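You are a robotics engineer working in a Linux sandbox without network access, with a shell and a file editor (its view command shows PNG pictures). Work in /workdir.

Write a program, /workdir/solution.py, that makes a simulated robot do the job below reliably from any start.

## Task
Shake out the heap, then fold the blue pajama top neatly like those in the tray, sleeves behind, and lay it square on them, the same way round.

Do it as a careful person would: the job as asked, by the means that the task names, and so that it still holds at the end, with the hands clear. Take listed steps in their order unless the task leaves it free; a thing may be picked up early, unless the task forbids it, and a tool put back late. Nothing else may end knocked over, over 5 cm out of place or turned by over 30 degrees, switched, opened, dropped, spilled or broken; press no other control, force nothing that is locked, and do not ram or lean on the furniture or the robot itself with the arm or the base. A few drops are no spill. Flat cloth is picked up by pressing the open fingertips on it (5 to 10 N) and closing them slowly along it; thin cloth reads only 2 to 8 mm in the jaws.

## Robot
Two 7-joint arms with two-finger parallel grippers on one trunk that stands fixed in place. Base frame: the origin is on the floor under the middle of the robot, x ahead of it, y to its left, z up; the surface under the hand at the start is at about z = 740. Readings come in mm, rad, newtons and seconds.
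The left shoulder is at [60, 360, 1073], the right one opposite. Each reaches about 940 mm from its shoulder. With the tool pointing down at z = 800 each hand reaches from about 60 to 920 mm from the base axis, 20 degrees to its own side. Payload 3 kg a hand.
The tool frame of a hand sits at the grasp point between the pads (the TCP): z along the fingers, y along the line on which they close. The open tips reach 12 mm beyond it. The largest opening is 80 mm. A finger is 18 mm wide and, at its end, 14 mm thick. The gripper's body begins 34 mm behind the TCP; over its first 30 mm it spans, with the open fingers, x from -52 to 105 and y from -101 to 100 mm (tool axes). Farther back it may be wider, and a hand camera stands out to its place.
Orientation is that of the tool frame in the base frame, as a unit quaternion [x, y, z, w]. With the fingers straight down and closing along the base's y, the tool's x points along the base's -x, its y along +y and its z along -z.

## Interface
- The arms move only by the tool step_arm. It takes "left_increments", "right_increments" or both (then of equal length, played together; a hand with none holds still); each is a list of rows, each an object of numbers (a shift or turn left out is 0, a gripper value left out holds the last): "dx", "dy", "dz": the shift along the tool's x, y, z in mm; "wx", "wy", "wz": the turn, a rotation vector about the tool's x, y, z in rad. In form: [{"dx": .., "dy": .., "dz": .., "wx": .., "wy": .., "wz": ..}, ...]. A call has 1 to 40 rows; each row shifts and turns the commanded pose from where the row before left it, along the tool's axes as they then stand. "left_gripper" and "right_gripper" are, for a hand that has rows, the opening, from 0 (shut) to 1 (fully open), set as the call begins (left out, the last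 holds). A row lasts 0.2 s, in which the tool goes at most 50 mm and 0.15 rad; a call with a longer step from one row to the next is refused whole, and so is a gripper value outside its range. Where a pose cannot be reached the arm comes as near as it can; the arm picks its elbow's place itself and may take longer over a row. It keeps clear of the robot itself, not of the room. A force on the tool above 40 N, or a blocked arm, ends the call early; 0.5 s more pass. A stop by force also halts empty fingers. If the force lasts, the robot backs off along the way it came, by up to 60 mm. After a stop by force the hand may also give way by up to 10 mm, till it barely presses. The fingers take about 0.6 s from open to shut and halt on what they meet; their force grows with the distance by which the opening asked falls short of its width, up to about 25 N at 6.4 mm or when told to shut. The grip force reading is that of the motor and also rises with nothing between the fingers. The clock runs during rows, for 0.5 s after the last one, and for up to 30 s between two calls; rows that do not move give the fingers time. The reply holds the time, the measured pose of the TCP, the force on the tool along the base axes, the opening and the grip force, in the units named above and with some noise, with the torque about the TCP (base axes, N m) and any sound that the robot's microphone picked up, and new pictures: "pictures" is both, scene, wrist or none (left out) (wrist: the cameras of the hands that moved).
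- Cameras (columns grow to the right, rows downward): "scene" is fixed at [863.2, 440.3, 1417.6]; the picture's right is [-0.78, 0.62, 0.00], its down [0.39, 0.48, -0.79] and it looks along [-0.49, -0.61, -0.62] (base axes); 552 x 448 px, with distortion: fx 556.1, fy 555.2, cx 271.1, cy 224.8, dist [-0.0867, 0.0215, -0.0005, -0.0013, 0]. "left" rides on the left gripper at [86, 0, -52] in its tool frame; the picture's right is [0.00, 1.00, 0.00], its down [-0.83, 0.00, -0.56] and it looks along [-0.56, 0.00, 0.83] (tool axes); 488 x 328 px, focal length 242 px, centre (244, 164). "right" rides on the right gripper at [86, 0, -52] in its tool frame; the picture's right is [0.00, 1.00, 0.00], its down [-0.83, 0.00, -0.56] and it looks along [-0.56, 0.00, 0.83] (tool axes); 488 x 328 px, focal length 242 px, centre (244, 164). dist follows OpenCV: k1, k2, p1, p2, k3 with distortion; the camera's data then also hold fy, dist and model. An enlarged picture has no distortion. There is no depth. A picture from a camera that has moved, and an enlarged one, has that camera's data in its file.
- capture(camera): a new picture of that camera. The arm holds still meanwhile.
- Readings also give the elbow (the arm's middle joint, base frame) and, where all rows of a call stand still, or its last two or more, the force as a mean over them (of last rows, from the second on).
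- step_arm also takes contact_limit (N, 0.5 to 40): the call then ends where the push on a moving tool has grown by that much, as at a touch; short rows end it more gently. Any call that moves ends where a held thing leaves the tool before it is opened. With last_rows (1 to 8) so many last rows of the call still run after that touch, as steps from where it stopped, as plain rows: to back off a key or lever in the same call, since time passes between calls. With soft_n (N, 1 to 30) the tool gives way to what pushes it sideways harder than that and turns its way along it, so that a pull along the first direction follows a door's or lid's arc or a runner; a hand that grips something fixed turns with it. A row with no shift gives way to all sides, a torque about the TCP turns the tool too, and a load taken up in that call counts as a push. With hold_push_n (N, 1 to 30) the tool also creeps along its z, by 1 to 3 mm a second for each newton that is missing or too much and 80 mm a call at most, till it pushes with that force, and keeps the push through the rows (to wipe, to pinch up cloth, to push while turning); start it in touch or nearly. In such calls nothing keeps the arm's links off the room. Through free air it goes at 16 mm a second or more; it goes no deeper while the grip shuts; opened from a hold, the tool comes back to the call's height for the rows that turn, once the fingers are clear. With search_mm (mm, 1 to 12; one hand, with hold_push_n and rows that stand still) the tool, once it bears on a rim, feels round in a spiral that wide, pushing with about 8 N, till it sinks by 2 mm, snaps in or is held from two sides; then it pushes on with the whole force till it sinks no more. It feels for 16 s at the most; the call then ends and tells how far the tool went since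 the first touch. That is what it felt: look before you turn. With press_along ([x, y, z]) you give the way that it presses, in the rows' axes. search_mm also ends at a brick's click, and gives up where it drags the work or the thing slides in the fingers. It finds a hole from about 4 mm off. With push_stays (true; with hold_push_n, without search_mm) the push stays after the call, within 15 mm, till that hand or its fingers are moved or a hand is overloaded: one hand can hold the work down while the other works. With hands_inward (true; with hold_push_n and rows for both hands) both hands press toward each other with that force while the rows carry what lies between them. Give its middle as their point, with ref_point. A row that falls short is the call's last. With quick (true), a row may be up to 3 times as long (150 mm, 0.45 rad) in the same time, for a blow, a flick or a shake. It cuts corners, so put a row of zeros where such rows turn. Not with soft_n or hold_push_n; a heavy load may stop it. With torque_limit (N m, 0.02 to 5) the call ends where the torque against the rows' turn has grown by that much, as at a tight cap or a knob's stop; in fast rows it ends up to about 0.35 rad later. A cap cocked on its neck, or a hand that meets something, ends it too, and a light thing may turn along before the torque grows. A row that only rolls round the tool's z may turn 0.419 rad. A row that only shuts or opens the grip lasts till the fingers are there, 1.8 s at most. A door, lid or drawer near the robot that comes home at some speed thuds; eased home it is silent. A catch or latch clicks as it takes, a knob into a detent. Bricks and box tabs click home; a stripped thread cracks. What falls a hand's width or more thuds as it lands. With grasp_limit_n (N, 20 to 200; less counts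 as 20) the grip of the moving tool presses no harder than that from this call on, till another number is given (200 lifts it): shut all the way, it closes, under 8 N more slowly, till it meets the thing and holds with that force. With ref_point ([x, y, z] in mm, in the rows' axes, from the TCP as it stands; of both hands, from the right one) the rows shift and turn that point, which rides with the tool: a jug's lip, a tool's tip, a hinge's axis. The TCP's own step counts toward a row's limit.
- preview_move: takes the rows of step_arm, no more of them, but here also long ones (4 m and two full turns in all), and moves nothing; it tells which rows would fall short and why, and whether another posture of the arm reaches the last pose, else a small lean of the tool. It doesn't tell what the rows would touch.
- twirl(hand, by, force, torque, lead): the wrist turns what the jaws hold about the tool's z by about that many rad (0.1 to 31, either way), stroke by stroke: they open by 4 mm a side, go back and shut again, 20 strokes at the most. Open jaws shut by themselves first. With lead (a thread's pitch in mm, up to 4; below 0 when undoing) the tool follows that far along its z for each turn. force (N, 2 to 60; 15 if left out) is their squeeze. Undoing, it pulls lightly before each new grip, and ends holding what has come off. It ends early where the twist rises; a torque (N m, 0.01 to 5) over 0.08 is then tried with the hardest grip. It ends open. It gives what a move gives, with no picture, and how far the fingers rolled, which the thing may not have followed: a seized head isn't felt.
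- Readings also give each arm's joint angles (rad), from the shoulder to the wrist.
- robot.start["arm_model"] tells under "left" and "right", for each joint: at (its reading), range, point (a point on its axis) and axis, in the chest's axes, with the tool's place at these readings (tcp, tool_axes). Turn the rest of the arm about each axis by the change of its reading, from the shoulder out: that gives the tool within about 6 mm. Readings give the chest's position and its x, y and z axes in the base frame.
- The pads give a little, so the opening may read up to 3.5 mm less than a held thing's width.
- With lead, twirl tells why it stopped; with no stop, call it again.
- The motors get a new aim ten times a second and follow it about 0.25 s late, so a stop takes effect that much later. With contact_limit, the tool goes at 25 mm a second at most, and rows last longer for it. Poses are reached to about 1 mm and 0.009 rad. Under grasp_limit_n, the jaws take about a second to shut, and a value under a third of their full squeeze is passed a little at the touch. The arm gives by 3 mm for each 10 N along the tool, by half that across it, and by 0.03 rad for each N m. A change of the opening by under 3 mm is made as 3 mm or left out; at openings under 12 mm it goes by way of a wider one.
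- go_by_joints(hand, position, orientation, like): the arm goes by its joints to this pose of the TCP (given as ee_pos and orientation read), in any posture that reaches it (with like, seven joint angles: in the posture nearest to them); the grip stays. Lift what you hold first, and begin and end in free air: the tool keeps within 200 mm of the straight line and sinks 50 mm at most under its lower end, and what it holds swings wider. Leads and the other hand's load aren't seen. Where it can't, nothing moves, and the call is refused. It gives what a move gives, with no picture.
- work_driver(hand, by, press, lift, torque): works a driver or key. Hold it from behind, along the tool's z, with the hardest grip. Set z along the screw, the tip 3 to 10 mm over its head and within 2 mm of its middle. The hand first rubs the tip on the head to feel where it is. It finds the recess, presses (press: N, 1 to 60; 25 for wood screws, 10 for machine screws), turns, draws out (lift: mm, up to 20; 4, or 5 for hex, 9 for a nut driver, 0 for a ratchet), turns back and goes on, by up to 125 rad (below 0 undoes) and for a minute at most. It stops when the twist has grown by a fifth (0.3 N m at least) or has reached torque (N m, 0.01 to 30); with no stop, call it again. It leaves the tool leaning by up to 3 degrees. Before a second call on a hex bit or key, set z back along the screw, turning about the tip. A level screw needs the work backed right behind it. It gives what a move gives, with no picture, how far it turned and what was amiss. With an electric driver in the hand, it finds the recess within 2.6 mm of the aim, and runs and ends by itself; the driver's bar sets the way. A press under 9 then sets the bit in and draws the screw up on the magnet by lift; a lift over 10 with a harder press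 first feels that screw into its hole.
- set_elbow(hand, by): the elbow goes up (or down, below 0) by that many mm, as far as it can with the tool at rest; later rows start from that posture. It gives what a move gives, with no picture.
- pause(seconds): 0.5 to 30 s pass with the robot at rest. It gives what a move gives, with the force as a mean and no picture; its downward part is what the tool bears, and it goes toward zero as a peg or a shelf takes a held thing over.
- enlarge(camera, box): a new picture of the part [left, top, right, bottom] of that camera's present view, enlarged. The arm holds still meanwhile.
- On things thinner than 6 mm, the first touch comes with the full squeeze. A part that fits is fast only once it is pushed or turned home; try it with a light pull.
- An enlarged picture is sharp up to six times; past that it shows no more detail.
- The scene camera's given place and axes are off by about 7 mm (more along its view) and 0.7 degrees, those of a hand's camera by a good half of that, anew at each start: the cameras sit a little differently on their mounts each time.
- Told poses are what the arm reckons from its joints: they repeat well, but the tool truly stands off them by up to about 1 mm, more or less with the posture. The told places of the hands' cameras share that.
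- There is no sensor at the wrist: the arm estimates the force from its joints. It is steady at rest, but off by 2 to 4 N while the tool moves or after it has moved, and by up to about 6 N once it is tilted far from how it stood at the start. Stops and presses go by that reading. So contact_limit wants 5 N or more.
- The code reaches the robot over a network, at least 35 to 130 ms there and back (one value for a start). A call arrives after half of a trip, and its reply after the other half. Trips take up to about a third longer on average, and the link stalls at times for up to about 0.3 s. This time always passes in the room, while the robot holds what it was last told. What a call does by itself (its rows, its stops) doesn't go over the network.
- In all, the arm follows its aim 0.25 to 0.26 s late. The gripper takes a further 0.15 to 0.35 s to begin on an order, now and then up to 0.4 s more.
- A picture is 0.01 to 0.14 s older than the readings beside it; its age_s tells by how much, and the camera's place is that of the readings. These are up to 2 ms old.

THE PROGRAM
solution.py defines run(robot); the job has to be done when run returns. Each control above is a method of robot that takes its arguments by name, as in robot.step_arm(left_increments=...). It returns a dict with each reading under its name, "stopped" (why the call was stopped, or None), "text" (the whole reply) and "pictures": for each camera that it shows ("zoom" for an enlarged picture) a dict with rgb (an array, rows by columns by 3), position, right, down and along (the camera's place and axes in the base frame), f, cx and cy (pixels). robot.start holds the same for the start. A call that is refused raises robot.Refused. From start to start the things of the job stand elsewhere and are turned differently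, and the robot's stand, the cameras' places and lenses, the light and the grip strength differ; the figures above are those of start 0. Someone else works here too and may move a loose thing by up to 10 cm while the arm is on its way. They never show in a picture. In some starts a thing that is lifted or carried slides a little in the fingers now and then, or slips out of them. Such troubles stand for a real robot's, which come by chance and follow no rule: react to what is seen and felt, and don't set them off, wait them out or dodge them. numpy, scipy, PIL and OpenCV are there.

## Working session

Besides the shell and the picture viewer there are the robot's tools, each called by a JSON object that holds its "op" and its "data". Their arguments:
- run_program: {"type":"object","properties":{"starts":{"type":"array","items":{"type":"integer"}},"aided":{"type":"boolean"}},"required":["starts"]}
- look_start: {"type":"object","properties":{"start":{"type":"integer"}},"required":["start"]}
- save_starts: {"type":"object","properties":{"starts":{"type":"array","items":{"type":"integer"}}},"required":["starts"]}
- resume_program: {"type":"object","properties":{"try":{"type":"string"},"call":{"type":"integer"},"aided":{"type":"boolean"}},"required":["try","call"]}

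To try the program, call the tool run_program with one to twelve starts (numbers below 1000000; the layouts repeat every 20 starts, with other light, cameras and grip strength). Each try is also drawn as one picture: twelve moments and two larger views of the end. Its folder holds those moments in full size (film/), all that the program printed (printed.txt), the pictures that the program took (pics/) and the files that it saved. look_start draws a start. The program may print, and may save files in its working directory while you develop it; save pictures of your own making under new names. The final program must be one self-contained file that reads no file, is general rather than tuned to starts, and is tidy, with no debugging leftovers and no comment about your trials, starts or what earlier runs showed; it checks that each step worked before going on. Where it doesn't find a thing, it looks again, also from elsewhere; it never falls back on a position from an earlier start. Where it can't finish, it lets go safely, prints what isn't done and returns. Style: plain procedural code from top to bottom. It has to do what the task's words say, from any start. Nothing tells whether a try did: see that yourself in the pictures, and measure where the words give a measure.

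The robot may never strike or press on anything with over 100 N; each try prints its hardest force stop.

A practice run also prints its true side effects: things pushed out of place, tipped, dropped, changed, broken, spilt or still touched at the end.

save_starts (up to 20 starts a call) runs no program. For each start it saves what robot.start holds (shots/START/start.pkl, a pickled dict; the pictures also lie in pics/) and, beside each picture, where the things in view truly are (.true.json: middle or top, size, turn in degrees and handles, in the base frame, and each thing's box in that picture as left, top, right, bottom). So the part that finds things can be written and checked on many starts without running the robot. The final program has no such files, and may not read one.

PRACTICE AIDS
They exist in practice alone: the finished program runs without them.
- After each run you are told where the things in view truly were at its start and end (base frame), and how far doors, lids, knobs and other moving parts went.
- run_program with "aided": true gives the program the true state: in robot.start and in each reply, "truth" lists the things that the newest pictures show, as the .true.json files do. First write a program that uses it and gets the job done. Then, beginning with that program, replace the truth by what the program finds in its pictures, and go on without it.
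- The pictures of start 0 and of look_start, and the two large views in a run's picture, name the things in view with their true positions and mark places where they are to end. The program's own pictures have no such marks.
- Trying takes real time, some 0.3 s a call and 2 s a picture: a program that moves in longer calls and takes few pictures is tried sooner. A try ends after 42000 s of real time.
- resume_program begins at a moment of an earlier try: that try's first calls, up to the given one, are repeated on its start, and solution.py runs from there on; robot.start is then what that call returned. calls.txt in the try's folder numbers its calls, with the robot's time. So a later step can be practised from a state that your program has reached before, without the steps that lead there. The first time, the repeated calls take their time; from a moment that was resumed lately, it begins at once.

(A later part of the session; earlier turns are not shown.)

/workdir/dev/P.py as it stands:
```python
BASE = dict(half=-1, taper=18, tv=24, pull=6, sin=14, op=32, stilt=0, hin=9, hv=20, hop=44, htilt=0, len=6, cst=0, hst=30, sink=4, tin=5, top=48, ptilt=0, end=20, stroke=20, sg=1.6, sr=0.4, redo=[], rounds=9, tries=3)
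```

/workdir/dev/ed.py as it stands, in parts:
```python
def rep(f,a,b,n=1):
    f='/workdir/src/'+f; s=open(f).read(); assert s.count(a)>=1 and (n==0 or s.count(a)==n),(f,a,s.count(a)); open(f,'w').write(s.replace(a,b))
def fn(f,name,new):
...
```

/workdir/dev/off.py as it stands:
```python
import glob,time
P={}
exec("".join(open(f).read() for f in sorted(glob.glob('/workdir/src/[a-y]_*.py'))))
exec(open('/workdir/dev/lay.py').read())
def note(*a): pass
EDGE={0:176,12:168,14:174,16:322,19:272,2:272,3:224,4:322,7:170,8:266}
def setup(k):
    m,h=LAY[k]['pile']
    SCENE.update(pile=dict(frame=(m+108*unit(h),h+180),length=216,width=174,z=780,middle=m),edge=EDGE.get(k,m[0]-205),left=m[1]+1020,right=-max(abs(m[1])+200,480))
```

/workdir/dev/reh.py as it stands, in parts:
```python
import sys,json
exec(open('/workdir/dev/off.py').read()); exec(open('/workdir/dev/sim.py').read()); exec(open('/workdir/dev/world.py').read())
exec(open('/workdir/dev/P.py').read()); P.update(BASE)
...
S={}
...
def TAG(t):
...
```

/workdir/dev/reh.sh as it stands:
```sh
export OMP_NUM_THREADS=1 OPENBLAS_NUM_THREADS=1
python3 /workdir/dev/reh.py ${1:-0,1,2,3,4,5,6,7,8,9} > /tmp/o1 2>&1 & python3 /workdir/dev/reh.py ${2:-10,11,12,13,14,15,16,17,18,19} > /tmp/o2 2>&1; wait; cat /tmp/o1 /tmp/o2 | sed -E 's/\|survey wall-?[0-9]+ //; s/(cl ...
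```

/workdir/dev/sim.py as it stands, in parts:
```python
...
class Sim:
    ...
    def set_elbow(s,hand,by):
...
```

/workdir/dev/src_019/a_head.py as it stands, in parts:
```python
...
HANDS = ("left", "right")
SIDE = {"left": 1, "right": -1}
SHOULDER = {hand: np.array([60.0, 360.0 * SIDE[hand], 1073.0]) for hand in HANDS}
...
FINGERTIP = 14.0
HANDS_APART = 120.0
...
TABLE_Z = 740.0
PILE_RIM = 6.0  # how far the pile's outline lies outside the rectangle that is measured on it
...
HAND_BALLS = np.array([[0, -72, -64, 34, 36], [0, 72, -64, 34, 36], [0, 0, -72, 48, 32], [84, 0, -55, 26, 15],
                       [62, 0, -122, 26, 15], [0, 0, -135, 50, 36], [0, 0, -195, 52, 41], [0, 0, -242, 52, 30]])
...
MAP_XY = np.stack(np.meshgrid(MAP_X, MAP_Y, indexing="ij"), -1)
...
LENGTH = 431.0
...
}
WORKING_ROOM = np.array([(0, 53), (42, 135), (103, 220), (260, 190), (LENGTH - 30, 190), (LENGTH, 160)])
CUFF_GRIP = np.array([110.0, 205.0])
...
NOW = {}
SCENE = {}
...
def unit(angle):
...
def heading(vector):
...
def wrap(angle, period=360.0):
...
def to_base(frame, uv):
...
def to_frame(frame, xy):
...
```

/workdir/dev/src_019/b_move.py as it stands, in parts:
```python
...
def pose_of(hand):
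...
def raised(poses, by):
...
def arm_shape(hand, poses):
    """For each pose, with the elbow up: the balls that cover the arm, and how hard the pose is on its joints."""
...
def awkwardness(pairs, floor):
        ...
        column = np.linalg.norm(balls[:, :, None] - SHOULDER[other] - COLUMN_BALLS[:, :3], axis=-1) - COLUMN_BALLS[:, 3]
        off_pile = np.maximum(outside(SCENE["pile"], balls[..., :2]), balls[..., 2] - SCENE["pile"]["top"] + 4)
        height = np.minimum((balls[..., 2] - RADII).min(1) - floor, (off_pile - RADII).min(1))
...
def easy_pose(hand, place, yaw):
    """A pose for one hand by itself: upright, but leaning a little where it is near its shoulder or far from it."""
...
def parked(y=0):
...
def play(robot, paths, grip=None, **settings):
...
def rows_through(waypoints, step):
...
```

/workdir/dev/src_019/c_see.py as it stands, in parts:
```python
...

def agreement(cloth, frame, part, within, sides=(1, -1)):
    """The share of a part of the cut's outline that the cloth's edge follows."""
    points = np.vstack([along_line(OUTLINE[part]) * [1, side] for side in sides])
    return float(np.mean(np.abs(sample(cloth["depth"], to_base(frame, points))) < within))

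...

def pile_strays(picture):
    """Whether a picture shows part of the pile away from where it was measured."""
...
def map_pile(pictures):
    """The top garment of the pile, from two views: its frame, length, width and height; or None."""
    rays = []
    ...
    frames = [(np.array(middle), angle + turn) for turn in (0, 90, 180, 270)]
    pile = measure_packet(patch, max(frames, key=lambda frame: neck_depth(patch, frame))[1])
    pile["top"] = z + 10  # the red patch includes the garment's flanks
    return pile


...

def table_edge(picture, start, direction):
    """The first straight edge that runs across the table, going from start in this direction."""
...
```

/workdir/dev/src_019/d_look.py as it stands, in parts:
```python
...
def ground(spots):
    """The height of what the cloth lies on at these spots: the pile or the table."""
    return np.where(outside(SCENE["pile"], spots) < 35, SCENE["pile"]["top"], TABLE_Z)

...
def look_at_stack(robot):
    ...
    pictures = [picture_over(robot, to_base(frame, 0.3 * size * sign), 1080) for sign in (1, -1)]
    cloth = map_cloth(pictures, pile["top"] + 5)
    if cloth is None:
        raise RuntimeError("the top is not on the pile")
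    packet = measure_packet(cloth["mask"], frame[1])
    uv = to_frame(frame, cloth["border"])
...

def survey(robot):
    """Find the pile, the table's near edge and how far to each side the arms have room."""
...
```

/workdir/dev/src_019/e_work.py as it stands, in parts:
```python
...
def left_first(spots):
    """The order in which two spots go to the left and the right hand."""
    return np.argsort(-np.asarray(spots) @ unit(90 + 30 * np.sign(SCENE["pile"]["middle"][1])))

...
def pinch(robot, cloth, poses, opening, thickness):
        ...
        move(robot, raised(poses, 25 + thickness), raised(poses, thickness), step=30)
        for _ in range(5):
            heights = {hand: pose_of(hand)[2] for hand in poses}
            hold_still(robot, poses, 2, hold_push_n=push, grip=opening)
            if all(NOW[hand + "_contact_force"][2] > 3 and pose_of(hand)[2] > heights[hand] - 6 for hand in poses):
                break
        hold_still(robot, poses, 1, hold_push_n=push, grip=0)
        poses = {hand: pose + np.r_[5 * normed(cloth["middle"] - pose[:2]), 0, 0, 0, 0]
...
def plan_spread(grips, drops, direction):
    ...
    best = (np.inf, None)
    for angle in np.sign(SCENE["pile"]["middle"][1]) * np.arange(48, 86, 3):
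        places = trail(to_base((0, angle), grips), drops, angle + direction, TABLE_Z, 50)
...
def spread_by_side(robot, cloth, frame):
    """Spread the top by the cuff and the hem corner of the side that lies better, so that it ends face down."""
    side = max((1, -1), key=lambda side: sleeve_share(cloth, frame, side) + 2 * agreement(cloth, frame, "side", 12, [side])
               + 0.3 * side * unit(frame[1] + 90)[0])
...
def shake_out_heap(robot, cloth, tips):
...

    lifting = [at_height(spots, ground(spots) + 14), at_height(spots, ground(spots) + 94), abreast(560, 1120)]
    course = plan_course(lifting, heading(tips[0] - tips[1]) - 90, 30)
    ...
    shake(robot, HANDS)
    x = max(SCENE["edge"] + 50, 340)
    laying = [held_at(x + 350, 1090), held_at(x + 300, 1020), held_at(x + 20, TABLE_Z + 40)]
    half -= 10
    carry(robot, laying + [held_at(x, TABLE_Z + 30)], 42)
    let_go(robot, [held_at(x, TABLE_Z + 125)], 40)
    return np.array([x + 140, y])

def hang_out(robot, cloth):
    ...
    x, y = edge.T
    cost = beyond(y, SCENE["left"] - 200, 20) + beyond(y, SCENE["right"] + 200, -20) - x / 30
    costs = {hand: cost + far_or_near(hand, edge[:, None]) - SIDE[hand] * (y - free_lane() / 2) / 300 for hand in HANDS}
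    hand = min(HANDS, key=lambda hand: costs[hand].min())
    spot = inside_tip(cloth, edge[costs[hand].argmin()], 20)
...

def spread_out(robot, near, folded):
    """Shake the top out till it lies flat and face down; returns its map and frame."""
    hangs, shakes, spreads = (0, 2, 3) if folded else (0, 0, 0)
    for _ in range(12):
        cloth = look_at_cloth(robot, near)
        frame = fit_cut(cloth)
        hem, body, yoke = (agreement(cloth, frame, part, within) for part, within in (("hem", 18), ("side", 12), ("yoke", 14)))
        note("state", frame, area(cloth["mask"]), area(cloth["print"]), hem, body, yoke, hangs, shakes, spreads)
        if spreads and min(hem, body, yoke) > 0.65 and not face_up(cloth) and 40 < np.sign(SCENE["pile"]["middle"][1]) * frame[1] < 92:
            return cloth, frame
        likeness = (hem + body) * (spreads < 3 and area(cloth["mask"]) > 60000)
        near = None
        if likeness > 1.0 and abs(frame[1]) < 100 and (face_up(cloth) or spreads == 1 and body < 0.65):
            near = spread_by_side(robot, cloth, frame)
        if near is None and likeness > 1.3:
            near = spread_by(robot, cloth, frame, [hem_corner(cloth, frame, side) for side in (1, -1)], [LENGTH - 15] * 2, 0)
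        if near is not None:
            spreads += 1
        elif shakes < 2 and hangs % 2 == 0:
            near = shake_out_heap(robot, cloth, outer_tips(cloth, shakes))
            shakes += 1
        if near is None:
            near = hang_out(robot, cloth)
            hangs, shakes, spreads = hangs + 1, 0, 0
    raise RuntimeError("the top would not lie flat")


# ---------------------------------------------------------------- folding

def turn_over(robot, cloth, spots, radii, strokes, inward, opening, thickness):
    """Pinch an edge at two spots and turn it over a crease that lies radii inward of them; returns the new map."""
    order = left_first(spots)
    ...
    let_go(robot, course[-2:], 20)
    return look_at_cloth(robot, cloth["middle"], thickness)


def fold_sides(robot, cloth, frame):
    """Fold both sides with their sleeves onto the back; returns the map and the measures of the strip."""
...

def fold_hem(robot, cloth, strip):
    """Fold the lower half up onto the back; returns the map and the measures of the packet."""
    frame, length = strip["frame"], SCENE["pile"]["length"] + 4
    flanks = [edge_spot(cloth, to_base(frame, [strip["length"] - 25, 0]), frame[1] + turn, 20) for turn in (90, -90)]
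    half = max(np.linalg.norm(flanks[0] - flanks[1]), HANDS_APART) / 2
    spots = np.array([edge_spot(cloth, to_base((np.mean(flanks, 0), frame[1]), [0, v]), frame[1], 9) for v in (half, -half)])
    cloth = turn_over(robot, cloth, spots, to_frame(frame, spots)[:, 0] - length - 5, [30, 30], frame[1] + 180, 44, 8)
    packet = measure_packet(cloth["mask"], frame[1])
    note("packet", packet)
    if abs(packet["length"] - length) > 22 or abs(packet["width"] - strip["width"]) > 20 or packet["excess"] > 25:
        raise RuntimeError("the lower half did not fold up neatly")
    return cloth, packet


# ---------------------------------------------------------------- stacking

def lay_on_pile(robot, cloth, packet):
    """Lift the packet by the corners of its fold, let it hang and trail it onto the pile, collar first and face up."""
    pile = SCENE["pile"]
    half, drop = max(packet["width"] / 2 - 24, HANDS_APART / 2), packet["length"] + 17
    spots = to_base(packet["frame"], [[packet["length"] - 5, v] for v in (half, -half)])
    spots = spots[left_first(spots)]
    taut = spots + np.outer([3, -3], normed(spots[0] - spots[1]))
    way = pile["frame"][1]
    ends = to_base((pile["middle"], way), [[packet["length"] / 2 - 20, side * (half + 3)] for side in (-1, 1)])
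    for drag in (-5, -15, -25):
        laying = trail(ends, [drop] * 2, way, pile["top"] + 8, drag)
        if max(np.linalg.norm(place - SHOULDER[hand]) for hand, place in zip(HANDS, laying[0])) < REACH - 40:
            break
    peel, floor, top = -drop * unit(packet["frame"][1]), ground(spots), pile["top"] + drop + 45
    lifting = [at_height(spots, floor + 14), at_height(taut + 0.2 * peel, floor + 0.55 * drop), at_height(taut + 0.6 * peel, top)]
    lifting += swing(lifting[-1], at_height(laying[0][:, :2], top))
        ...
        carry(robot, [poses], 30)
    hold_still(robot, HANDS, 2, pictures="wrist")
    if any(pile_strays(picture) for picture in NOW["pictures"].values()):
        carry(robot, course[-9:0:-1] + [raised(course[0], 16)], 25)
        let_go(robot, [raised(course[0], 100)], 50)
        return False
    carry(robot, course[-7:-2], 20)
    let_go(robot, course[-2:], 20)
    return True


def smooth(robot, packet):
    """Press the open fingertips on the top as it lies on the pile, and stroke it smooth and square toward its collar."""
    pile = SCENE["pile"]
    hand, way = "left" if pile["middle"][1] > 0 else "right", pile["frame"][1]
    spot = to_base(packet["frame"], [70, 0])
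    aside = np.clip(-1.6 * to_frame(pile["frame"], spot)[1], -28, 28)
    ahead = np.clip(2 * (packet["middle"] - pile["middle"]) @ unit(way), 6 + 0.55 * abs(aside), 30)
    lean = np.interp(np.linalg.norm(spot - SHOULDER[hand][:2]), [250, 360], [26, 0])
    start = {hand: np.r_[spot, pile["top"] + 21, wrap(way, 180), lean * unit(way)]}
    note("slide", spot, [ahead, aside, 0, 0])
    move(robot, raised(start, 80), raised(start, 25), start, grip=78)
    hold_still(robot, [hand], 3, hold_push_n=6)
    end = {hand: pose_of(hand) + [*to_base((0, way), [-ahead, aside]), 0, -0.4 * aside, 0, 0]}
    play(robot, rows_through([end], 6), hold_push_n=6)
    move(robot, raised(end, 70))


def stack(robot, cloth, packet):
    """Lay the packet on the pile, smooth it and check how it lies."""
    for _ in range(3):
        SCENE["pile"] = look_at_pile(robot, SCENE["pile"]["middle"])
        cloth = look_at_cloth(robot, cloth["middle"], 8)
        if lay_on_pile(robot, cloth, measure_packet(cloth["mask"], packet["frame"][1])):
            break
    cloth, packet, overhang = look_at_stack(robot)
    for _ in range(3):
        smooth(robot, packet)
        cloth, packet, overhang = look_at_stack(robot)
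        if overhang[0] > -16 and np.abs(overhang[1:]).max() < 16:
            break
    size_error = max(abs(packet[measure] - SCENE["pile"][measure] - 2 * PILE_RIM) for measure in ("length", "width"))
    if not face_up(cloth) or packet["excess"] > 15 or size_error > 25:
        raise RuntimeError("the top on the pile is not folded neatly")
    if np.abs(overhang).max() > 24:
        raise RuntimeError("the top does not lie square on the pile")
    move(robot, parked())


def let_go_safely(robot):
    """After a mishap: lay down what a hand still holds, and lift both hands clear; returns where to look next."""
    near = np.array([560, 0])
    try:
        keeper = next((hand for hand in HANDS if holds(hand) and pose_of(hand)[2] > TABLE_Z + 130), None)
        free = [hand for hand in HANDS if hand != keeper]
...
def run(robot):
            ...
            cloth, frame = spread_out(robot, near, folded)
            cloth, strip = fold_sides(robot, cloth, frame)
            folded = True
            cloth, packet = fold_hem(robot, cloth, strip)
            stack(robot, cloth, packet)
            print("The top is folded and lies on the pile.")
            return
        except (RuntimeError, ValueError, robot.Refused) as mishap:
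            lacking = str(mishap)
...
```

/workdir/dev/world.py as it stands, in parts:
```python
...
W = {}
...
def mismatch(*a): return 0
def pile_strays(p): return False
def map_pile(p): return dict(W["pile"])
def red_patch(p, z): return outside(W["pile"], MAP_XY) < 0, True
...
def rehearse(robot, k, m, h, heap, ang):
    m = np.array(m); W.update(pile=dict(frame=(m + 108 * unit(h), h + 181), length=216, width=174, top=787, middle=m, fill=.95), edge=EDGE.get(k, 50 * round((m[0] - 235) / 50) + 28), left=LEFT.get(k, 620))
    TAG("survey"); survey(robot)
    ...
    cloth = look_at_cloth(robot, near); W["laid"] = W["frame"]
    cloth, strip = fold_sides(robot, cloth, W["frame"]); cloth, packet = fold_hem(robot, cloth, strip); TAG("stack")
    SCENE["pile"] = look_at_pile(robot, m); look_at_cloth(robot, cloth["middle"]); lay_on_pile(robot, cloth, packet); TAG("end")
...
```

```bash
cd /workdir && python3 - <<'E'
exec(open('/workdir/dev/ed.py').read())
# --- moving
rep('b_move.py','balls[..., 2] - SCENE["pile"]["top"] + 4','balls[..., 2] - SCENE["top"] + 4')
fn('b_move.py','move','''
def cramped(hand):
    """Whether there is, or may be, a wall close beside this arm's shoulder."""
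    return SIDE[hand] * (SCENE.get(hand, 0) - SHOULDER[hand][1]) < 200


def keep_elbow_up(robot, hand):
    wrist = arm_shape(hand, pose_of(hand)[None])[0][0, len(HAND_BALLS)] - SHOULDER[hand]
    outward = (NOW[hand + "_elbow"] - SHOULDER[hand])[:2] @ unit(heading(wrist) + 90 * SIDE[hand])
    if not -60 < outward < (15 if cramped(hand) else 60) and NOW[hand + "_joint angles"][5] > 0.6:
        NOW.update(robot.set_elbow(hand=hand, by=200))


def move(robot, *waypoints, step=42.0, **settings):
    """Take the hands through the waypoints, keeping the elbows up; raises RuntimeError if they don't get there."""
    paths = rows_through(waypoints, step)
    while any(paths.values()):
        crowded = np.linalg.norm((pose_of("left") - pose_of("right"))[:3]) < 2 * HANDS_APART
        rows = 6 if crowded and any(map(cramped, paths)) else 24
        part = {hand: path[:rows] for hand, path in paths.items()}
        stopped = play(robot, part, **settings)
        if stopped:
            raise RuntimeError(stopped)
        for hand, path in part.items():
            if np.linalg.norm(pose_of(hand)[:3] - path[-1][:3]) > 20:
                raise RuntimeError(f"the {hand} hand fell short of its goal")
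            keep_elbow_up(robot, hand)
        paths = {hand: path[rows:] for hand, path in paths.items()}


def press(robot, hands, push):
    """Let the fingertips creep down till they bear on something with this force."""
    for _ in range(6):
        heights = {hand: pose_of(hand)[2] for hand in hands}
        hold_still(robot, hands, 2, hold_push_n=push)
        if all(NOW[hand + "_contact_force"][2] > 3 and pose_of(hand)[2] > heights[hand] - 6 for hand in hands):
            return
''')
# --- seeing
fn('c_see.py','pile_strays','')
rep('c_see.py','''    pile = measure_packet(patch, max(frames, key=lambda frame: neck_depth(patch, frame))[1])
    pile["top"] = z + 10  # the red patch includes the garment's flanks
    return pile
''','''    return {**measure_packet(patch, max(frames, key=lambda frame: neck_depth(patch, frame))[1]), "z": z}
''')
rep('c_see.py','from two views: its frame, length, width and height; or None.','from two views: its frame, its size and the height of its outline; or None.')
rep('c_see.py','''def agreement(cloth, frame, part, within, sides=(1, -1)):''','''def agreement(cloth, frame, part, sides=(1, -1)):''')
rep('c_see.py','''to_base(frame, points))) < within))''','''to_base(frame, points))) < LEEWAY[part]))''')
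rep('a_head.py','''WORKING_ROOM =''','''LEEWAY = {"hem": 18, "side": 12, "yoke": 14}
WORKING_ROOM =''')
rep('c_see.py','''def table_edge(''','''def lies_ready(cloth, frame):
    """Whether the top lies flat and face down, turned so that the hands can fold it."""
    flat = all(agreement(cloth, frame, part) > 0.65 for part in LEEWAY)
    return flat and not face_up(cloth) and 40 < SIDE[SCENE["tray side"]] * frame[1] < 92


def neat_frame(cloth, frame, folds):
    """The top's frame, found anew, if it lies as it should after so many folds; else None."""
    pile, side = SCENE["pile"], SIDE[SCENE["tray side"]]
    if folds == 0:
        frame = fit_cut(cloth)
        return frame if lies_ready(cloth, frame) else None
    if folds == 1:
        frame = refit(cloth, frame, -side)
        folded_in = (side * to_frame(frame, cloth["border"])[:, 1]).max() < pile["width"] / 2 + 30
        note("half", frame, (side * to_frame(frame, cloth["border"])[:, 1]).max())
        return frame if folded_in and agreement(cloth, frame, "side", [-side]) > 0.5 else None
    packet = measure_packet(cloth["mask"], frame[1])
    note("strip" if folds == 2 else "packet", packet)
    right_length = packet["length"] > LENGTH - 30 if folds == 2 else -18 < packet["length"] - pile["length"] < 26
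    return packet["frame"] if right_length and abs(packet["width"] - pile["width"]) < 32 and packet["excess"] < 25 else None


def table_edge(''')
# --- looking
rep('d_look.py','SCENE["pile"]["top"], TABLE_Z','SCENE["top"], TABLE_Z')
rep('d_look.py','''    cloth = map_cloth(pictures, pile["top"] + 5)
    if cloth is None:
        raise RuntimeError("the top is not on the pile")
''','''    cloth = map_cloth(pictures, pile["z"] + 15)
    if cloth is None or outside(pile, cloth["middle"]) > 0:
        raise RuntimeError("the top is not on the pile")
    around = (np.abs(outside(pile, MAP_XY) - 80) < 50) & (MAP_XY[..., 0] > SCENE["edge"])
    note("bare", [area(red_patch(picture, pile["z"])[0] & around) for picture in pictures])
    if min(area(red_patch(picture, pile["z"])[0] & around) for picture in pictures) > 1200:
        raise RuntimeError("the pile has moved from under the top")
''')
fn('d_look.py','survey','''
def feel_height(robot, hand, pile):
    """The height of the pile's top, by a light touch."""
    above = {hand: easy_pose(hand, [*pile["middle"], pile["z"] + 52], heading(pile["middle"] - SHOULDER[hand][:2]))}
    move(robot, raised(above, 25), above, grip=40)
    press(robot, [hand], 7)
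    top = pose_of(hand)[2] - FINGERTIP
    move(robot, raised(above, 100))
    return top


def survey(robot):
    """Find the pile, the table's near edge and how far to each side the arms have room."""
    pile = look_at_pile(robot)
    tray_side, free_side = HANDS if pile["middle"][1] > 0 else HANDS[::-1]
    top = feel_height(robot, tray_side, pile)
    beside = pile["middle"] + [0, 190 * SIDE[tray_side]]
    limit = np.clip(table_edge(pile["picture"], beside, 90 * SIDE[tray_side])[1], beside[1] - 90, beside[1] + 90)
    start = np.array([500.0, 250 * SIDE[free_side]])
    picture = picture_over(robot, [440, 280 * SIDE[free_side]], 1170)
    SCENE.update({"pile": pile, "top": top, "tray side": tray_side, "edge": table_edge(picture, start, 180)[0],
                  tray_side: limit, free_side: table_edge(picture, start, 90 * SIDE[free_side])[1]})
    note("scene", SCENE)
''')
# --- work
f='e_work.py'
rep(f,'unit(90 + 30 * np.sign(SCENE["pile"]["middle"][1]))','unit(90 + 18 * SIDE[SCENE["tray side"]])')
rep(f,'np.sign(SCENE["pile"]["middle"][1]) * np.arange','SIDE[SCENE["tray side"]] * np.arange')
rep(f,'''        for _ in range(5):
            heights = {hand: pose_of(hand)[2] for hand in poses}
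            hold_still(robot, poses, 2, hold_push_n=push, grip=opening)
            if all(NOW[hand + "_contact_force"][2] > 3 and pose_of(hand)[2] > heights[hand] - 6 for hand in poses):
                break
''','''        press(robot, poses, push)
''')
rep(f,'agreement(cloth, frame, "side", 12, [side])','agreement(cloth, frame, "side", [side])')
rep(f,'''    x = max(SCENE["edge"] + 50, 340)
    laying = [held_at(x + 350, 1090), held_at(x + 300, 1020), held_at(x + 20, TABLE_Z + 40)]
    half -= 10
    carry(robot, laying + [held_at(x, TABLE_Z + 30)], 42)
    let_go(robot, [held_at(x, TABLE_Z + 125)], 40)
''','''    x = max(SCENE["edge"] + 50, 350)
    laying = [held_at(min(x + 410, 770), 1170), held_at(x + 350, 1090), held_at(x + 300, 1020), held_at(x + 20, TABLE_Z + 40)]
    half -= 10
    carry(robot, laying + [held_at(x, TABLE_Z + 30)], 42)
    let_go(robot, [held_at(x - 20, TABLE_Z + 30), held_at(x - 10, TABLE_Z + 125)], 26)
''')
rep(f,'(560, 1120)','(560, 1170)',0)
rep(f,'''SCENE["right"] + 200, -20) - x / 30
''','''SCENE["right"] + 200, -20)
    cost -= x / 50 + np.linalg.norm(edge - cloth["middle"], axis=1) / 25
''')
fn(f,'spread_out','''
def spread_out(robot, near, folded):
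    """Shake the top out till it lies flat and face down; returns its map and frame."""
    hangs, shakes, spreads = (0, 2, 1) if folded else (0, 0, 0)
    for _ in range(12):
        cloth = look_at_cloth(robot, near)
        frame, size = fit_cut(cloth), area(cloth["mask"])
        hem, body = agreement(cloth, frame, "hem"), agreement(cloth, frame, "side")
        note("state", frame, size, area(cloth["print"]), hem, body, agreement(cloth, frame, "yoke"), hangs, shakes, spreads)
        if spreads and lies_ready(cloth, frame):
            return cloth, frame
        likeness = (hem + body) * (spreads < 3 and size > 60000)
        side_turned_in = spreads == 1 and body < 0.65 and size > 88000
        near = None
        if likeness > 1.0 and abs(frame[1]) < 100 and (face_up(cloth) or side_turned_in):
            near = spread_by_side(robot, cloth, frame)
        if near is None and likeness > 1.3:
            near = spread_by(robot, cloth, frame, [hem_corner(cloth, frame, side) for side in (1, -1)], [LENGTH - 15] * 2, 0)
        if near is not None:
            spreads += 1
        elif shakes < 2 and hangs % 2 == 0:
            near = shake_out_heap(robot, cloth, outer_tips(cloth, shakes))
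            shakes += 1
        if near is None:
            near = hang_out(robot, cloth)
            hangs, shakes, spreads = hangs + 1, 0, 0
    raise RuntimeError("the top would not lie flat")
''')
rep(f,'''inward of them; returns the new map."""''','''inward of them."""''')
rep(f,'''    return look_at_cloth(robot, cloth["middle"], thickness)
''','')
fn(f,'fold_sides','''
def fold_side(robot, cloth, frame, side):
    """Fold one side with its sleeve onto the back."""
    outward = frame[1] + 90 * side
    cuff = corner_near(cloth, to_base(frame, [100, side * 222]), outward + 5 * side, 20)
    spots = np.array([edge_spot(cloth, spot, outward, 14) for spot in (cuff, hem_corner(cloth, frame, side))])
    u, v = to_frame(frame, spots).T
    creases = SCENE["pile"]["width"] / 2 + 3 - 18 * (u - 100) / 315
    turn_over(robot, cloth, spots, side * v - creases, [0, 35], outward + 180, 32, 4)
''')
fn(f,'fold_hem','''
def fold_hem(robot, cloth, strip):
    """Fold the lower half up onto the back."""
    frame = strip["frame"]
    flanks = [edge_spot(cloth, to_base(frame, [strip["length"] - 25, 0]), frame[1] + turn, 20) for turn in (90, -90)]
    half = max(np.linalg.norm(flanks[0] - flanks[1]), HANDS_APART) / 2
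    spots = np.array([edge_spot(cloth, to_base((np.mean(flanks, 0), frame[1]), [0, v]), frame[1], 9) for v in (half, -half)])
    turn_over(robot, cloth, spots, to_frame(frame, spots)[:, 0] - SCENE["pile"]["length"] - 9, [30, 30], frame[1] + 180, 44, 8)


def fold(robot, cloth, frame):
    """Fold the near side, the far side and the lower half, each again if it didn't take; returns the map and frame."""
    folds, near_side = 0, SIDE[SCENE["tray side"]]
    for _ in range(6):
        try:
            if folds < 2:
                fold_side(robot, cloth, frame, near_side if folds == 0 else -near_side)
            else:
                fold_hem(robot, cloth, measure_packet(cloth["mask"], frame[1]))
        except RuntimeError:
            note("MISHAP", traceback.format_exc().split("RuntimeError: ")[-1][:200].strip())
            let_go_safely(robot)
        cloth = look_at_cloth(robot, cloth["middle"], 4 if folds < 2 else 8)
        onward = neat_frame(cloth, frame, folds + 1)
        frame, folds = (onward, folds + 1) if onward else (neat_frame(cloth, frame, folds), folds)
        if folds == 3:
            return cloth, frame
        if frame is None:
            break
    raise RuntimeError("the top did not fold neatly")
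''')
rep(f,'pile["top"]','SCENE["top"]',0)
rep(f,'''    hold_still(robot, HANDS, 2, pictures="wrist")
    if any(pile_strays(picture) for picture in NOW["pictures"].values()):
        carry(robot, course[-9:0:-1] + [raised(course[0], 16)], 25)
        let_go(robot, [raised(course[0], 100)], 50)
        return False
    carry(robot, course[-7:-2], 20)
    let_go(robot, course[-2:], 20)
    return True
''','''    hold_still(robot, HANDS, 3)
    carry(robot, course[-7:-2], 20)
    let_go(robot, course[-2:], 20)


def stack(robot, cloth, frame):
    """Lay the packet on the pile, and try again as long as a mishap leaves it folded on the table."""
    for _ in range(3):
        SCENE["pile"] = look_at_pile(robot, SCENE["pile"]["middle"])
        cloth = look_at_cloth(robot, cloth["middle"], 8)
        try:
            lay_on_pile(robot, cloth, measure_packet(cloth["mask"], frame[1]))
            return
        except RuntimeError:
            note("MISHAP", traceback.format_exc().split("RuntimeError: ")[-1][:200].strip())
            cloth = look_at_cloth(robot, let_go_safely(robot), 8)
        if outside(SCENE["pile"], cloth["middle"]) < 0:
            return
        if neat_frame(cloth, frame, 3) is None:
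            break
    raise RuntimeError("the folded top did not get onto the pile")
''')
s=open('/workdir/src/'+f).read()
i=s.index('def smooth('); j=s.index('def let_go_safely(')
s=s[:i]+'''def smooth(robot, packet):
    """Press the open fingertips on the top as it lies on the pile, and stroke it smooth and square toward its collar."""
    pile, hand = SCENE["pile"], SCENE["tray side"]
    way = pile["frame"][1]
    spot, fold_end = to_base(packet["frame"], [[70, 0], [packet["length"], 0]])
    aside = np.clip(to_frame(pile["frame"], [spot, fold_end])[:, 1] @ [-1.4, 0.6], -28, 28)
    ahead = np.clip(2 * (packet["middle"] - pile["middle"]) @ unit(way), 6 + 0.55 * abs(aside), 30)
    lean = np.interp(np.linalg.norm(spot - SHOULDER[hand][:2]), [250, 360], [26, 0])
    start = {hand: np.r_[spot, SCENE["top"] + 32, wrap(way, 180), lean * unit(way)]}
    note("slide", spot, [ahead, aside, 0, 0])
    move(robot, raised(start, 70), raised(start, 20), start, grip=78)
    press(robot, [hand], 6)
    end = {hand: pose_of(hand) + [*to_base((0, way), [-ahead, aside]), 0, -0.4 * aside, 0, 0]}
    play(robot, rows_through([end], 6), hold_push_n=6)
    move(robot, raised(end, 70))


def size_error(packet):
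    return max(abs(packet[measure] - SCENE["pile"][measure] - 2 * PILE_RIM) for measure in ("length", "width"))


def square_up(robot):
    """Smooth the top on the pile and check how it lies."""
    cloth, packet, overhang = look_at_stack(robot)
    for _ in range(3):
        if size_error(packet) > 50:
            break
        smooth(robot, packet)
        cloth, packet, overhang = look_at_stack(robot)
        if overhang[0] > -16 and np.abs(overhang[1:]).max() < 16:
            break
    if not face_up(cloth) or packet["excess"] > 15 or size_error(packet) > 25:
        raise RuntimeError("the top on the pile is not folded neatly")
    if np.abs(overhang).max() > 24:
        raise RuntimeError("the top does not lie square on the pile")


# ---------------------------------------------------------------- the job

'''+s[j:]
open('/workdir/src/'+f,'w').write(s)
rep(f,'TABLE_Z + 130), None)','TABLE_Z + 180), None)')
rep(f,'''            cloth, strip = fold_sides(robot, cloth, frame)
            folded = True
            cloth, packet = fold_hem(robot, cloth, strip)
            stack(robot, cloth, packet)
''','''            folded = True
            cloth, frame = fold(robot, cloth, frame)
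            stack(robot, cloth, frame)
            square_up(robot)
            move(robot, parked())
''')
# --- offline stubs
w=open('/workdir/dev/world.py').read()
w=w.replace('def pile_strays(p): return False\n','').replace('top=787,','z=777,')
w=w.replace('''cloth, strip = fold_sides(robot, cloth, W["frame"]); cloth, packet = fold_hem(robot, cloth, strip); TAG("stack")''','''cloth, fr = fold(robot, cloth, W["frame"]); packet = measure_packet(cloth["mask"], fr[1]); TAG("stack")''')
w=w.replace('survey(robot)','survey(robot); SCENE["top"] = 787').replace('W = {}','W = {}\nimport traceback')
open('/workdir/dev/world.py','w').write(w)
w=open('/workdir/dev/reh.py').read().replace("def note(*a):\n","def note(*a):\n    if a[0]=='MISHAP': S['o']+=' MISHAP '+a[1]\n"); open('/workdir/dev/reh.py','w').write(w)
w=open('/workdir/dev/off.py').read().replace("SCENE.update(pile=","SCENE['tray side']='right'; SCENE.update(top=787,pile=").replace('import glob,time','import glob,time,traceback'); open('/workdir/dev/off.py','w').write(w)
E
time bash dev/reh.sh; R2=1 bash dev/reh.sh
```

```text
0 [360. 256.] -48  
1 [492. 400.] -72  |f1 4.2@0,3  |stack 3.2@0,24   wall-12 |end wall-1
2 [420. 280.] -57  |f-2 3.0@0,10  
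3 [372. 244.] -54  |f-2 3.0@0,11  
4 [528. 340.] -75  |f2 2.9@0,0 clear-7 q482 |stack 3.2@0,24 clear0
5 [432. 280.] -60  |spread tray10 |f-2 3.1@0,10  
6 [432. 280.] -60  |heap clear3 |f-2 3.1@0,10  
7 [360. 244.] -54  |stack 7.1@13,5  joint3
8 [408. 256.] -54  |spread wall7 |f-2 3.1@0,10  |end wall-67
9 [360. 244.] -51  |f-2 3.0@0,11   
10 [408. 268.] -54  |f-2 3.1@0,11  
11 [372. 292.] -51  |heap clear3 
12 [360. 244.] -54  |stack 3.4@12,23 clear1
13 [372. 244.] -54  |spread clear3 |f-2 3.0@0,11  
14 [360. 232.] -54  |heap clear3 |f-2 3.1@0,11  |stack 2.3@0,7 clear3 joint9
15 [528. 352.] -75  |f2 2.9@0,28 clear-8 |stack 3.2@0,24  wall-2
16 [528. 340.] -75  |heap clear3 |f2 2.9@0,0 clear-7 q482 |stack 3.3@0,24 
17 [480. 364.] -69  |f-2 3.0@0,28   wall-6
18 [384. 292.] -54  sw-31 
19 [480. 424.] -69  |f-1 3.2@0,4 q480 |f-2 3.7@0,28  |stack 3.2@0,24  wall0 |end wall-26
0 40 0  |r3 sw-30
1 170 0  |pile1 wall8 |pile2 wall-12 |l1 wall-7 |l2 wall6 |r2 wall-26
2 30 0  |survey wall5
3 0 0  |survey wall-13
4 40 0 
5 40 0  |survey wall9
6 60 0 
7 30 0  |survey wall9
8 0 0  |pile1 wall-5 |l2 wall-5 |r1 wall-7
9 50 0 
10 20 0 
11 70 0 
12 0 0 
13 0 0 
14 0 0  |survey wall0
15 120 0 
16 0 0  |survey wall-2
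17 120 0  |l1 wall0
18 70 0 
19 190 0  |pile0 wall-9 |pile1 wall-20 |pile2 wall-34 |l1 wall-38 |l2 wall-15 |r1 wall0 |r2 wall-55
real	0m56.279s
user	1m49.492s
sys	0m1.535s
```

```bash
cd /workdir && python3 dev/reh.py 8 v 2>&1 | cut -c1-220 | tail -32; python3 dev/reh.py 7,4 v 2>&1 | cut -c1-220 | tail -40
```

```text
    survey 12 13 wall9 [480, 270, 1170, -90, 0, 0, 0.3, -0.4, -0.1, 2.2, -0.0, 1.3, -1.3, 3] [500, -360, 1170, 0, -26, 0, -0.0, -0.1, 0.0, 1.9, 0.0, 1.8, -0.0, 0]
    survey 2 4 wall-13 [480, 270, 1170, -90, 0, 0, 0.3, -0.4, -0.1, 2.2, -0.0, 1.3, -1.3, 2] [536, -468, 1050, 0, -26, 0, -0.1, 0.1, -0.1, 1.9, -0.1, 1.5, -0.2, 1]
    survey 3 4 wall-53 [480, 270, 1170, -90, 0, 0, 0.3, -0.4, -0.1, 2.2, -0.0, 1.3, -1.3, 2] [536, -508, 1050, 0, -26, 0, -0.2, 0.1, -0.1, 1.9, -0.1, 1.5, -0.2, 1]
    survey 0 6 wall-49 [480, 270, 1170, -90, 0, 0, 0.3, -0.4, -0.1, 2.2, -0.0, 1.3, -1.3, 2] [524, -504, 1011, -3, -21, 0, -0.2, 0.1, -0.1, 2.1, -0.1, 1.3, -0.2, 1]
    survey 1 6 wall-45 [480, 270, 1170, -90, 0, 0, 0.3, -0.4, -0.1, 2.2, -0.0, 1.3, -1.3, 2] [512, -500, 972, -7, -16, 0, -0.2, 0.0, -0.1, 2.2, -0.1, 1.1, -0.1, 0]
    survey 2 6 wall-40 [480, 270, 1170, -90, 0, 0, 0.3, -0.4, -0.1, 2.2, -0.0, 1.3, -1.3, 2] [500, -496, 932, -10, -10, 0, -0.2, 0.0, -0.1, 2.4, -0.1, 0.9, -0.1, 0]
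    survey 3 6 wall-35 [480, 270, 1170, -90, 0, 0, 0.3, -0.4, -0.1, 2.2, -0.0, 1.3, -1.3, 2] [488, -492, 893, -14, -5, 0, -0.2, 0.1, -0.1, 2.5, -0.0, 0.7, -0.0, 0]
    survey 4 6 wall-30 [480, 270, 1170, -90, 0, 0, 0.3, -0.4, -0.1, 2.2, -0.0, 1.3, -1.3, 2] [476, -488, 854, -17, 0, 0, -0.2, 0.1, -0.1, 2.6, 0.0, 0.4, -0.0, 1]
    survey 5 6 wall-30 [480, 270, 1170, -90, 0, 0, 0.3, -0.4, -0.1, 2.2, -0.0, 1.3, -1.3, 2] [476, -488, 829, -17, 0, 0, -0.2, 0.2, -0.1, 2.6, 0.1, 0.3, -0.0, 1]
    survey 0 2 wall-30 [480, 270, 1170, -90, 0, 0, 0.3, -0.4, -0.1, 2.2, -0.0, 1.3, -1.3, 2] [476, -488, 829, -17, 0, 0, -0.2, 0.2, -0.1, 2.6, 0.1, 0.3, -0.0, 1]
    survey 1 2 wall-30 [480, 270, 1170, -90, 0, 0, 0.3, -0.4, -0.1, 2.2, -0.0, 1.3, -1.3, 2] [476, -488, 829, -17, 0, 0, -0.2, 0.2, -0.1, 2.6, 0.1, 0.3, -0.0, 1]
    survey 0 3 wall-30 [480, 270, 1170, -90, 0, 0, 0.3, -0.4, -0.1, 2.2, -0.0, 1.3, -1.3, 2] [476, -488, 862, -17, 0, 0, -0.2, 0.1, -0.1, 2.6, 0.0, 0.4, -0.0, 1]
    survey 1 3 wall-30 [480, 270, 1170, -90, 0, 0, 0.3, -0.4, -0.1, 2.2, -0.0, 1.3, -1.3, 2] [476, -488, 896, -17, 0, 0, -0.2, -0.0, -0.1, 2.6, -0.0, 0.5, 0.0, 0]
    survey 2 3 wall-30 [480, 270, 1170, -90, 0, 0, 0.3, -0.4, -0.1, 2.2, -0.0, 1.3, -1.3, 2] [476, -488, 929, -17, 0, 0, -0.2, -0.1, -0.1, 2.6, -0.0, 0.6, 0.0, -1]
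    survey 0 15 wall-18 [481, 271, 1170, -84, -2, 0, 0.3, -0.4, -0.0, 2.2, -0.0, 1.3, -1.2, 1] [476, -473, 945, -10, 0, 0, -0.1, -0.1, -0.1, 2.6, -0.0, 0.7, -0.1, -1]
    survey 1 15 wall-4 [483, 271, 1170, -78, -3, 0, 0.2, -0.4, -0.0, 2.2, -0.0, 1.4, -1.1, 1] [477, -459, 961, -3, 0, 0, -0.1, -0.2, -0.1, 2.6, -0.0, 0.7, -0.2, -1]
    survey 2 15 wall9 [484, 272, 1170, -72, -5, 0, 0.2, -0.3, -0.0, 2.2, 0.0, 1.4, -1.1, 1] [477, -444, 977, 4, 0, 0, -0.1, -0.2, -0.1, 2.6, -0.0, 0.8, -0.2, -2]
plan 0.05209963928652694 (np.int64(0), np.int64(14)) [[662.0, -129.5, 753.7, -68.8, 4.3, -11.1], [737.7, -317.9, 753.8, 111.9, -3.5, 8.7]]
    heap 2 3 clear4 [560, 95, 1170, -90, 0, 0, 0.4, 0.0, 0.1, 1.8, -0.0, 1.3, -1.1, 0] [560, -95, 1170, 90, 0, 0, 0.4, 0.0, 0.1, 1.8, -0.0, 1.3, -1.1, 0]
plan 0.5690153218416474 (np.int64(10), np.int64(0)) [[585.8, 140.5, 753.9, -8.6, 5.8, -0.9], [588.1, -142.1, 753.9, 152.8, -7.3, 3.7]]
    spread 5 6 wall7 [492, 378, 1161, -63, 0, 7, 0.0, -0.4, -0.0, 2.3, -0.1, 1.3, -1.0, 1] [262, 212, 1161, 99, 6, 12, 0.6, -0.0, 0.6, 1.9, -0.0, 1.0, -0.5, 0]
plan 0.10262991053017564 (np.int64(0), np.int64(3)) [[303.2, 63.6, 754.0, -54.0, -1.6, 2.2], [534.3, -163.1, 754.0, 126.0, 0.0, -0.0]]
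plan 1.1361888894510956 (np.int64(0), np.int64(4)) [[624.7, 285.8, 754.0, -54.1, 0.2, -0.2], [755.5, 1.3, 753.4, 133.1, 11.5, -12.1]]
plan 3.093675897975813 (np.int64(0), np.int64(10)) [[708.1, -47.1, 753.3, -132.5, -12.0, -13.6], [605.0, -123.7, 753.4, 39.5, 13.6, 11.1]]
    f-2 1 6 clear9 [486, 258, 773, -132, -20, -7, 0.2, 0.4, -0.0, 2.3, 0.3, 0.7, -2.4, -1] [381, 181, 773, 39, 10, 17, 1.0, 0.7, 0.0, 2.1, -0.0, 0.0, 0.4, 0]
plan 1.6341861771022288 (np.int64(0), np.int64(24)) [[600.5, 109.3, 753.3, -151.2, -15.4, -8.5], [488.3, 28.2, 753.4, 39.4, 12.9, 10.8]]
    end 6 11 wall-1 [453, 117, 1112, -92, 1, -4, 1.0, -0.4, -0.4, 2.3, -0.1, 1.1, -1.0, 10] [445, -552, 1043, 22, -21, 4, -0.2, -0.1, -0.3, 2.2, -0.1, 1.4, -0.7, -2]
    end 7 11 wall-23 [460, 155, 1126, -91, 1, -3, 1.0, -0.4, -0.4, 2.3, -0.1, 1.2, -1.0, 12] [451, -549, 1052, 16, -22, 3, -0.1, -0.1, -0.2, 2.2, -0.1, 1.4, -0.6, -1]
    end 8 11 wall-41 [466, 194, 1141, -91, 1, -2, 0.9, -0.4, -0.5, 2.3, -0.2, 1.2, -1.0, 14] [458, -545, 1061, 11, -24, 2, -0.1, -0.1, -0.2, 2.1, -0.1, 1.5, -0.5, -1]
    end 9 11 wall-56 [473, 232, 1155, -90, 0, -1, 0.9, -0.5, -0.5, 2.3, -0.2, 1.3, -1.1, 17] [464, -542, 1071, 5, -25, 1, -0.1, -0.1, -0.2, 2.1, -0.1, 1.5, -0.4, -1]
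    end 10 11 wall-67 [480, 270, 1170, -90, 0, 0, 0.9, -0.5, -0.5, 2.2, -0.2, 1.3, -1.1, 19] [470, -539, 1080, 0, -26, 0, -0.1, -0.0, -0.2, 2.1, -0.2, 1.6, -0.3, -1]
8 [408. 256.] -54  |survey wall-53 |heap clear4 |spread wall7 |f-2 3.1@0,10 clear9 |stack 1.6@0,24  |end wall-67
plan 0.04134809133098215 (np.int64(6), np.int64(3)) [[576.8, 273.6, 754.0, -54.1, -0.3, 0.4], [710.3, -13.7, 754.0, 125.9, -0.0, 0.0]]
plan 2.924330410300117 (np.int64(0), np.int64(11)) [[663.4, -55.0, 750.2, 49.8, -28.1, -33.1], [556.8, -134.9, 753.4, 28.5, 14.6, 7.7]]
plan 7.135433287933856 (np.int64(13), np.int64(5)) [[552.5, 97.2, 753.3, -151.7, -15.7, -8.4], [440.5, 16.1, 753.4, 43.0, 11.9, 11.2]]
    stack 2 4 clear9 [553, 97, 788, -152, -16, -8, 0.6, 0.6, -0.1, 2.0, 0.5, 0.8, -2.6, -4] [441, 16, 788, 43, 12, 11, 0.8, 0.5, -0.0, 2.4, -0.0, -0.0, 0.0, 0]
    stack 3 4 clear8 [553, 97, 763, -152, -16, -8, 0.6, 0.6, -0.1, 2.0, 0.5, 0.8, -2.6, -4] [441, 16, 763, 43, 12, 11, 0.8, 0.6, -0.0, 2.4, -0.0, -0.1, 0.0, 1]
    stack 0 2 clear8 [553, 97, 763, -152, -16, -8, 0.6, 0.6, -0.1, 2.0, 0.5, 0.8, -2.6, -4] [441, 16, 763, 43, 12, 11, 0.8, 0.6, -0.0, 2.4, -0.0, -0.1, 0.0, 1]
    stack 1 2 clear8 [553, 97, 763, -152, -16, -8, 0.6, 0.6, -0.1, 2.0, 0.5, 0.8, -2.6, -4] [441, 16, 763, 43, 12, 11, 0.8, 0.6, -0.0, 2.4, -0.0, -0.1, 0.0, 1]
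    stack 0 1 clear8 [553, 97, 763, -152, -16, -8, 0.6, 0.6, -0.1, 2.0, 0.5, 0.8, -2.6, -4] [441, 16, 763, 43, 12, 11, 0.8, 0.6, -0.0, 2.4, -0.0, -0.1, 0.0, 1]
    stack 0 14 clear9 [547, 106, 785, -152, -15, -9, 0.6, 0.6, -0.1, 2.1, 0.5, 0.7, -2.6, -4] [434, 23, 785, 43, 12, 12, 0.8, 0.5, -0.0, 2.4, -0.0, -0.1, 0.1, 1]
    stack 15 21 joint11 [371, -272, 875, -113, -9, -15, 1.0, 0.7, 0.1, 1.7, 0.3, 0.7, -1.1, 4] [335, -412, 874, 82, -9, 22, 0.2, -0.3, -0.6, 2.9, 0.2, 0.8, -2.0, -9]
    stack 16 21 joint10 [359, -269, 864, -113, -8, -15, 1.0, 0.6, 0.1, 1.7, 0.3, 0.6, -1.1, 4] [324, -409, 863, 82, -11, 22, 0.2, -0.3, -0.6, 2.9, 0.2, 0.7, -2.0, -8]
    stack 17 21 joint8 [347, -266, 853, -113, -8, -16, 1.0, 0.6, 0.1, 1.8, 0.3, 0.5, -1.1, 4] [313, -406, 852, 82, -13, 22, 0.2, -0.2, -0.6, 2.9, 0.2, 0.7, -2.0, -7]
    stack 18 21 joint7 [336, -263, 842, -113, -7, -16, 1.0, 0.6, 0.1, 1.8, 0.3, 0.5, -1.1, 4] [302, -403, 841, 82, -15, 22, 0.2, -0.2, -0.6, 3.0, 0.3, 0.7, -2.0, -6]
    stack 19 21 joint6 [324, -259, 830, -113, -6, -16, 1.0, 0.6, 0.1, 1.9, 0.3, 0.4, -1.1, 4] [291, -400, 830, 82, -17, 21, 0.3, -0.1, -0.6, 3.0, 0.3, 0.7, -2.0, -5]
    stack 20 21 joint5 [312, -256, 819, -113, -5, -17, 1.1, 0.6, 0.1, 1.9, 0.3, 0.4, -1.1, 5] [280, -397, 818, 82, -19, 21, 0.3, -0.1, -0.6, 3.0, 0.3, 0.7, -2.0, -3]
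    stack 0 1 joint5 [312, -256, 819, -113, -5, -17, 1.1, 0.6, 0.1, 1.9, 0.3, 0.4, -1.1, 5] [280, -397, 818, 82, -19, 21, 0.3, -0.1, -0.6, 3.0, 0.3, 0.7, -2.0, -3]
    stack 0 6 joint3 [294, -251, 822, -113, -7, -17, 1.0, 0.6, 0.2, 2.0, 0.4, 0.4, -1.1, 6] [262, -392, 821, 82, -22, 21, 0.3, -0.1, -0.6, 3.0, 0.2, 0.7, -1.9, -4]
    stack 1 6 joint3 [295, -245, 842, -113, -7, -15, 1.0, 0.6, 0.1, 2.0, 0.3, 0.4, -1.1, 5] [260, -399, 841, 82, -22, 23, 0.2, -0.2, -0.6, 3.0, 0.1, 0.8, -1.9, -7]
    stack 2 6 joint4 [297, -238, 862, -113, -8, -13, 1.1, 0.5, 0.1, 2.0, 0.3, 0.5, -1.1, 3] [258, -406, 861, 82, -22, 25, 0.1, -0.3, -0.6, 3.0, 0.1, 0.9, -1.9, -10]
    stack 3 6 joint6 [299, -232, 883, -113, -8, -11, 1.1, 0.5, 0.1, 2.0, 0.3, 0.6, -1.0, 3] [256, -413, 880, 82, -22, 27, 0.1, -0.4, -0.6, 3.0, 0.0, 1.0, -1.9, -13]
    stack 4 6 joint9 [301, -226, 903, -113, -8, -9, 1.1, 0.4, 0.1, 2.0, 0.3, 0.7, -1.0, 2] [255, -420, 900, 82, -23, 28, 0.1, -0.4, -0.6, 2.9, 0.0, 1.1, -1.9, -15]
7 [360. 244.] -54  |survey wall9 |heap clear4 |f-2 2.9@0,11  |stack 7.1@13,5 clear8 joint3
plan 0.05391562505540276 (np.int64(0), np.int64(14)) [[632.5, 74.8, 753.7, -54.7, 6.4, -9.0], [750.9, -86.5, 753.8, 126.0, -5.2, 7.1]]
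    heap 13 14 clear4 [560, 135, 1170, -90, 0, 0, 0.1, -0.0, 0.3, 1.9, 0.0, 1.3, -1.2, -1] [560, -55, 1170, 90, 0, 0, 0.4, 0.1, 0.2, 1.7, -0.0, 1.3, -1.0, -1]
plan 1.072709144149006 (np.int64(11), np.int64(0)) [[609.5, 181.5, 753.8, 6.1, 9.3, 1.0], [613.7, -103.2, 753.8, 142.3, -8.0, 6.2]]
plan 0.5643074909083292 (np.int64(0), np.int64(3)) [[362.7, 193.3, 753.8, -73.6, -2.7, 8.9], [495.2, -97.3, 754.0, 105.0, -0.0, 0.0]]
plan 0.905063741843656 (np.int64(0), np.int64(4)) [[740.5, 292.3, 754.0, -75.2, -0.0, -0.0], [764.5, -28.7, 753.6, 100.8, -2.4, 13.0]]
plan 2.880308408194824 (np.int64(0), np.int64(0)) [[699.6, -50.1, 753.3, -146.3, -14.7, -10.7], [576.2, -86.0, 753.2, 30.2, 16.5, 9.5]]
    f2 11 12 q482 [717, -37, 870, -146, -15, -11, 0.3, 1.1, 0.3, 0.8, 0.0, 1.3, -2.1, 16] [556, -97, 869, 30, 16, 9, 0.4, 0.3, 0.1, 2.4, -0.0, 0.1, -0.0, -1]
    f2 1 11 clear5 [621, 320, 927, -136, -14, 2, -0.1, 0.4, 0.2, 1.9, -0.1, 1.1, -2.2, 3] [463, 221, 927, 41, 20, -4, 1.3, 0.6, -0.3, 1.7, -0.2, 0.8, 0.5, 11]
    f2 2 11 clear-4 [615, 318, 954, -131, -12, 3, -0.1, 0.3, 0.2, 2.0, -0.1, 1.1, -2.1, 3] [474, 192, 954, 46, 18, -4, 1.3, 0.5, -0.3, 1.7, -0.2, 0.8, 0.3, 9]
    f2 3 11 clear-7 [608, 315, 981, -126, -11, 3, -0.1, 0.2, 0.2, 2.0, -0.1, 1.1, -2.1, 2] [485, 164, 981, 52, 15, -4, 1.2, 0.4, -0.3, 1.8, -0.2, 0.9, 0.1, 8]
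    f2 4 11 clear-4 [601, 312, 1008, -121, -9, 4, -0.1, 0.1, 0.2, 2.0, -0.1, 1.1, -2.0, 1] [495, 136, 1008, 57, 13, -5, 1.2, 0.4, -0.3, 1.8, -0.2, 0.9, -0.0, 6]
    f2 5 11 clear1 [594, 309, 1035, -116, -8, 5, -0.0, 0.1, 0.2, 2.0, -0.1, 1.2, -1.9, 1] [506, 107, 1035, 63, 11, -5, 1.1, 0.3, -0.3, 1.8, -0.1, 1.0, -0.2, 5]
plan 3.1559128128527663 (np.int64(0), np.int64(24)) [[655.5, 134.7, 753.2, -163.1, -18.5, -5.6], [520.6, 97.5, 753.2, 27.2, 16.9, 8.8]]
    stack 17 19 clear5 [477, -273, 833, -104, -7, -16, 0.7, 0.9, 0.3, 1.4, 0.0, 0.7, -0.9, 16] [438, -412, 833, 86, -1, 15, 0.6, 0.1, -0.7, 2.7, 0.7, 0.5, -2.3, 5]
    stack 18 19 clear0 [465, -269, 820, -104, -10, -14, 0.7, 0.9, 0.4, 1.4, 0.0, 0.7, -0.9, 16] [425, -408, 820, 86, -1, 15, 0.6, 0.1, -0.7, 2.7, 0.8, 0.5, -2.4, 6]
    stack 0 1 clear0 [465, -269, 820, -104, -10, -14, 0.7, 0.9, 0.4, 1.4, 0.0, 0.7, -0.9, 16] [425, -408, 820, 86, -1, 15, 0.6, 0.1, -0.7, 2.7, 0.8, 0.5, -2.4, 6]
    stack 0 6 clear7 [445, -263, 822, -104, -8, -16, 0.7, 0.9, 0.4, 1.5, 0.0, 0.6, -0.9, 16] [406, -403, 822, 86, -2, 16, 0.6, 0.1, -0.7, 2.8, 0.7, 0.5, -2.3, 3]
4 [528. 340.] -75  |heap clear4 |f2 2.9@0,0 clear-7 q482 |stack 3.2@0,24 clear0
```

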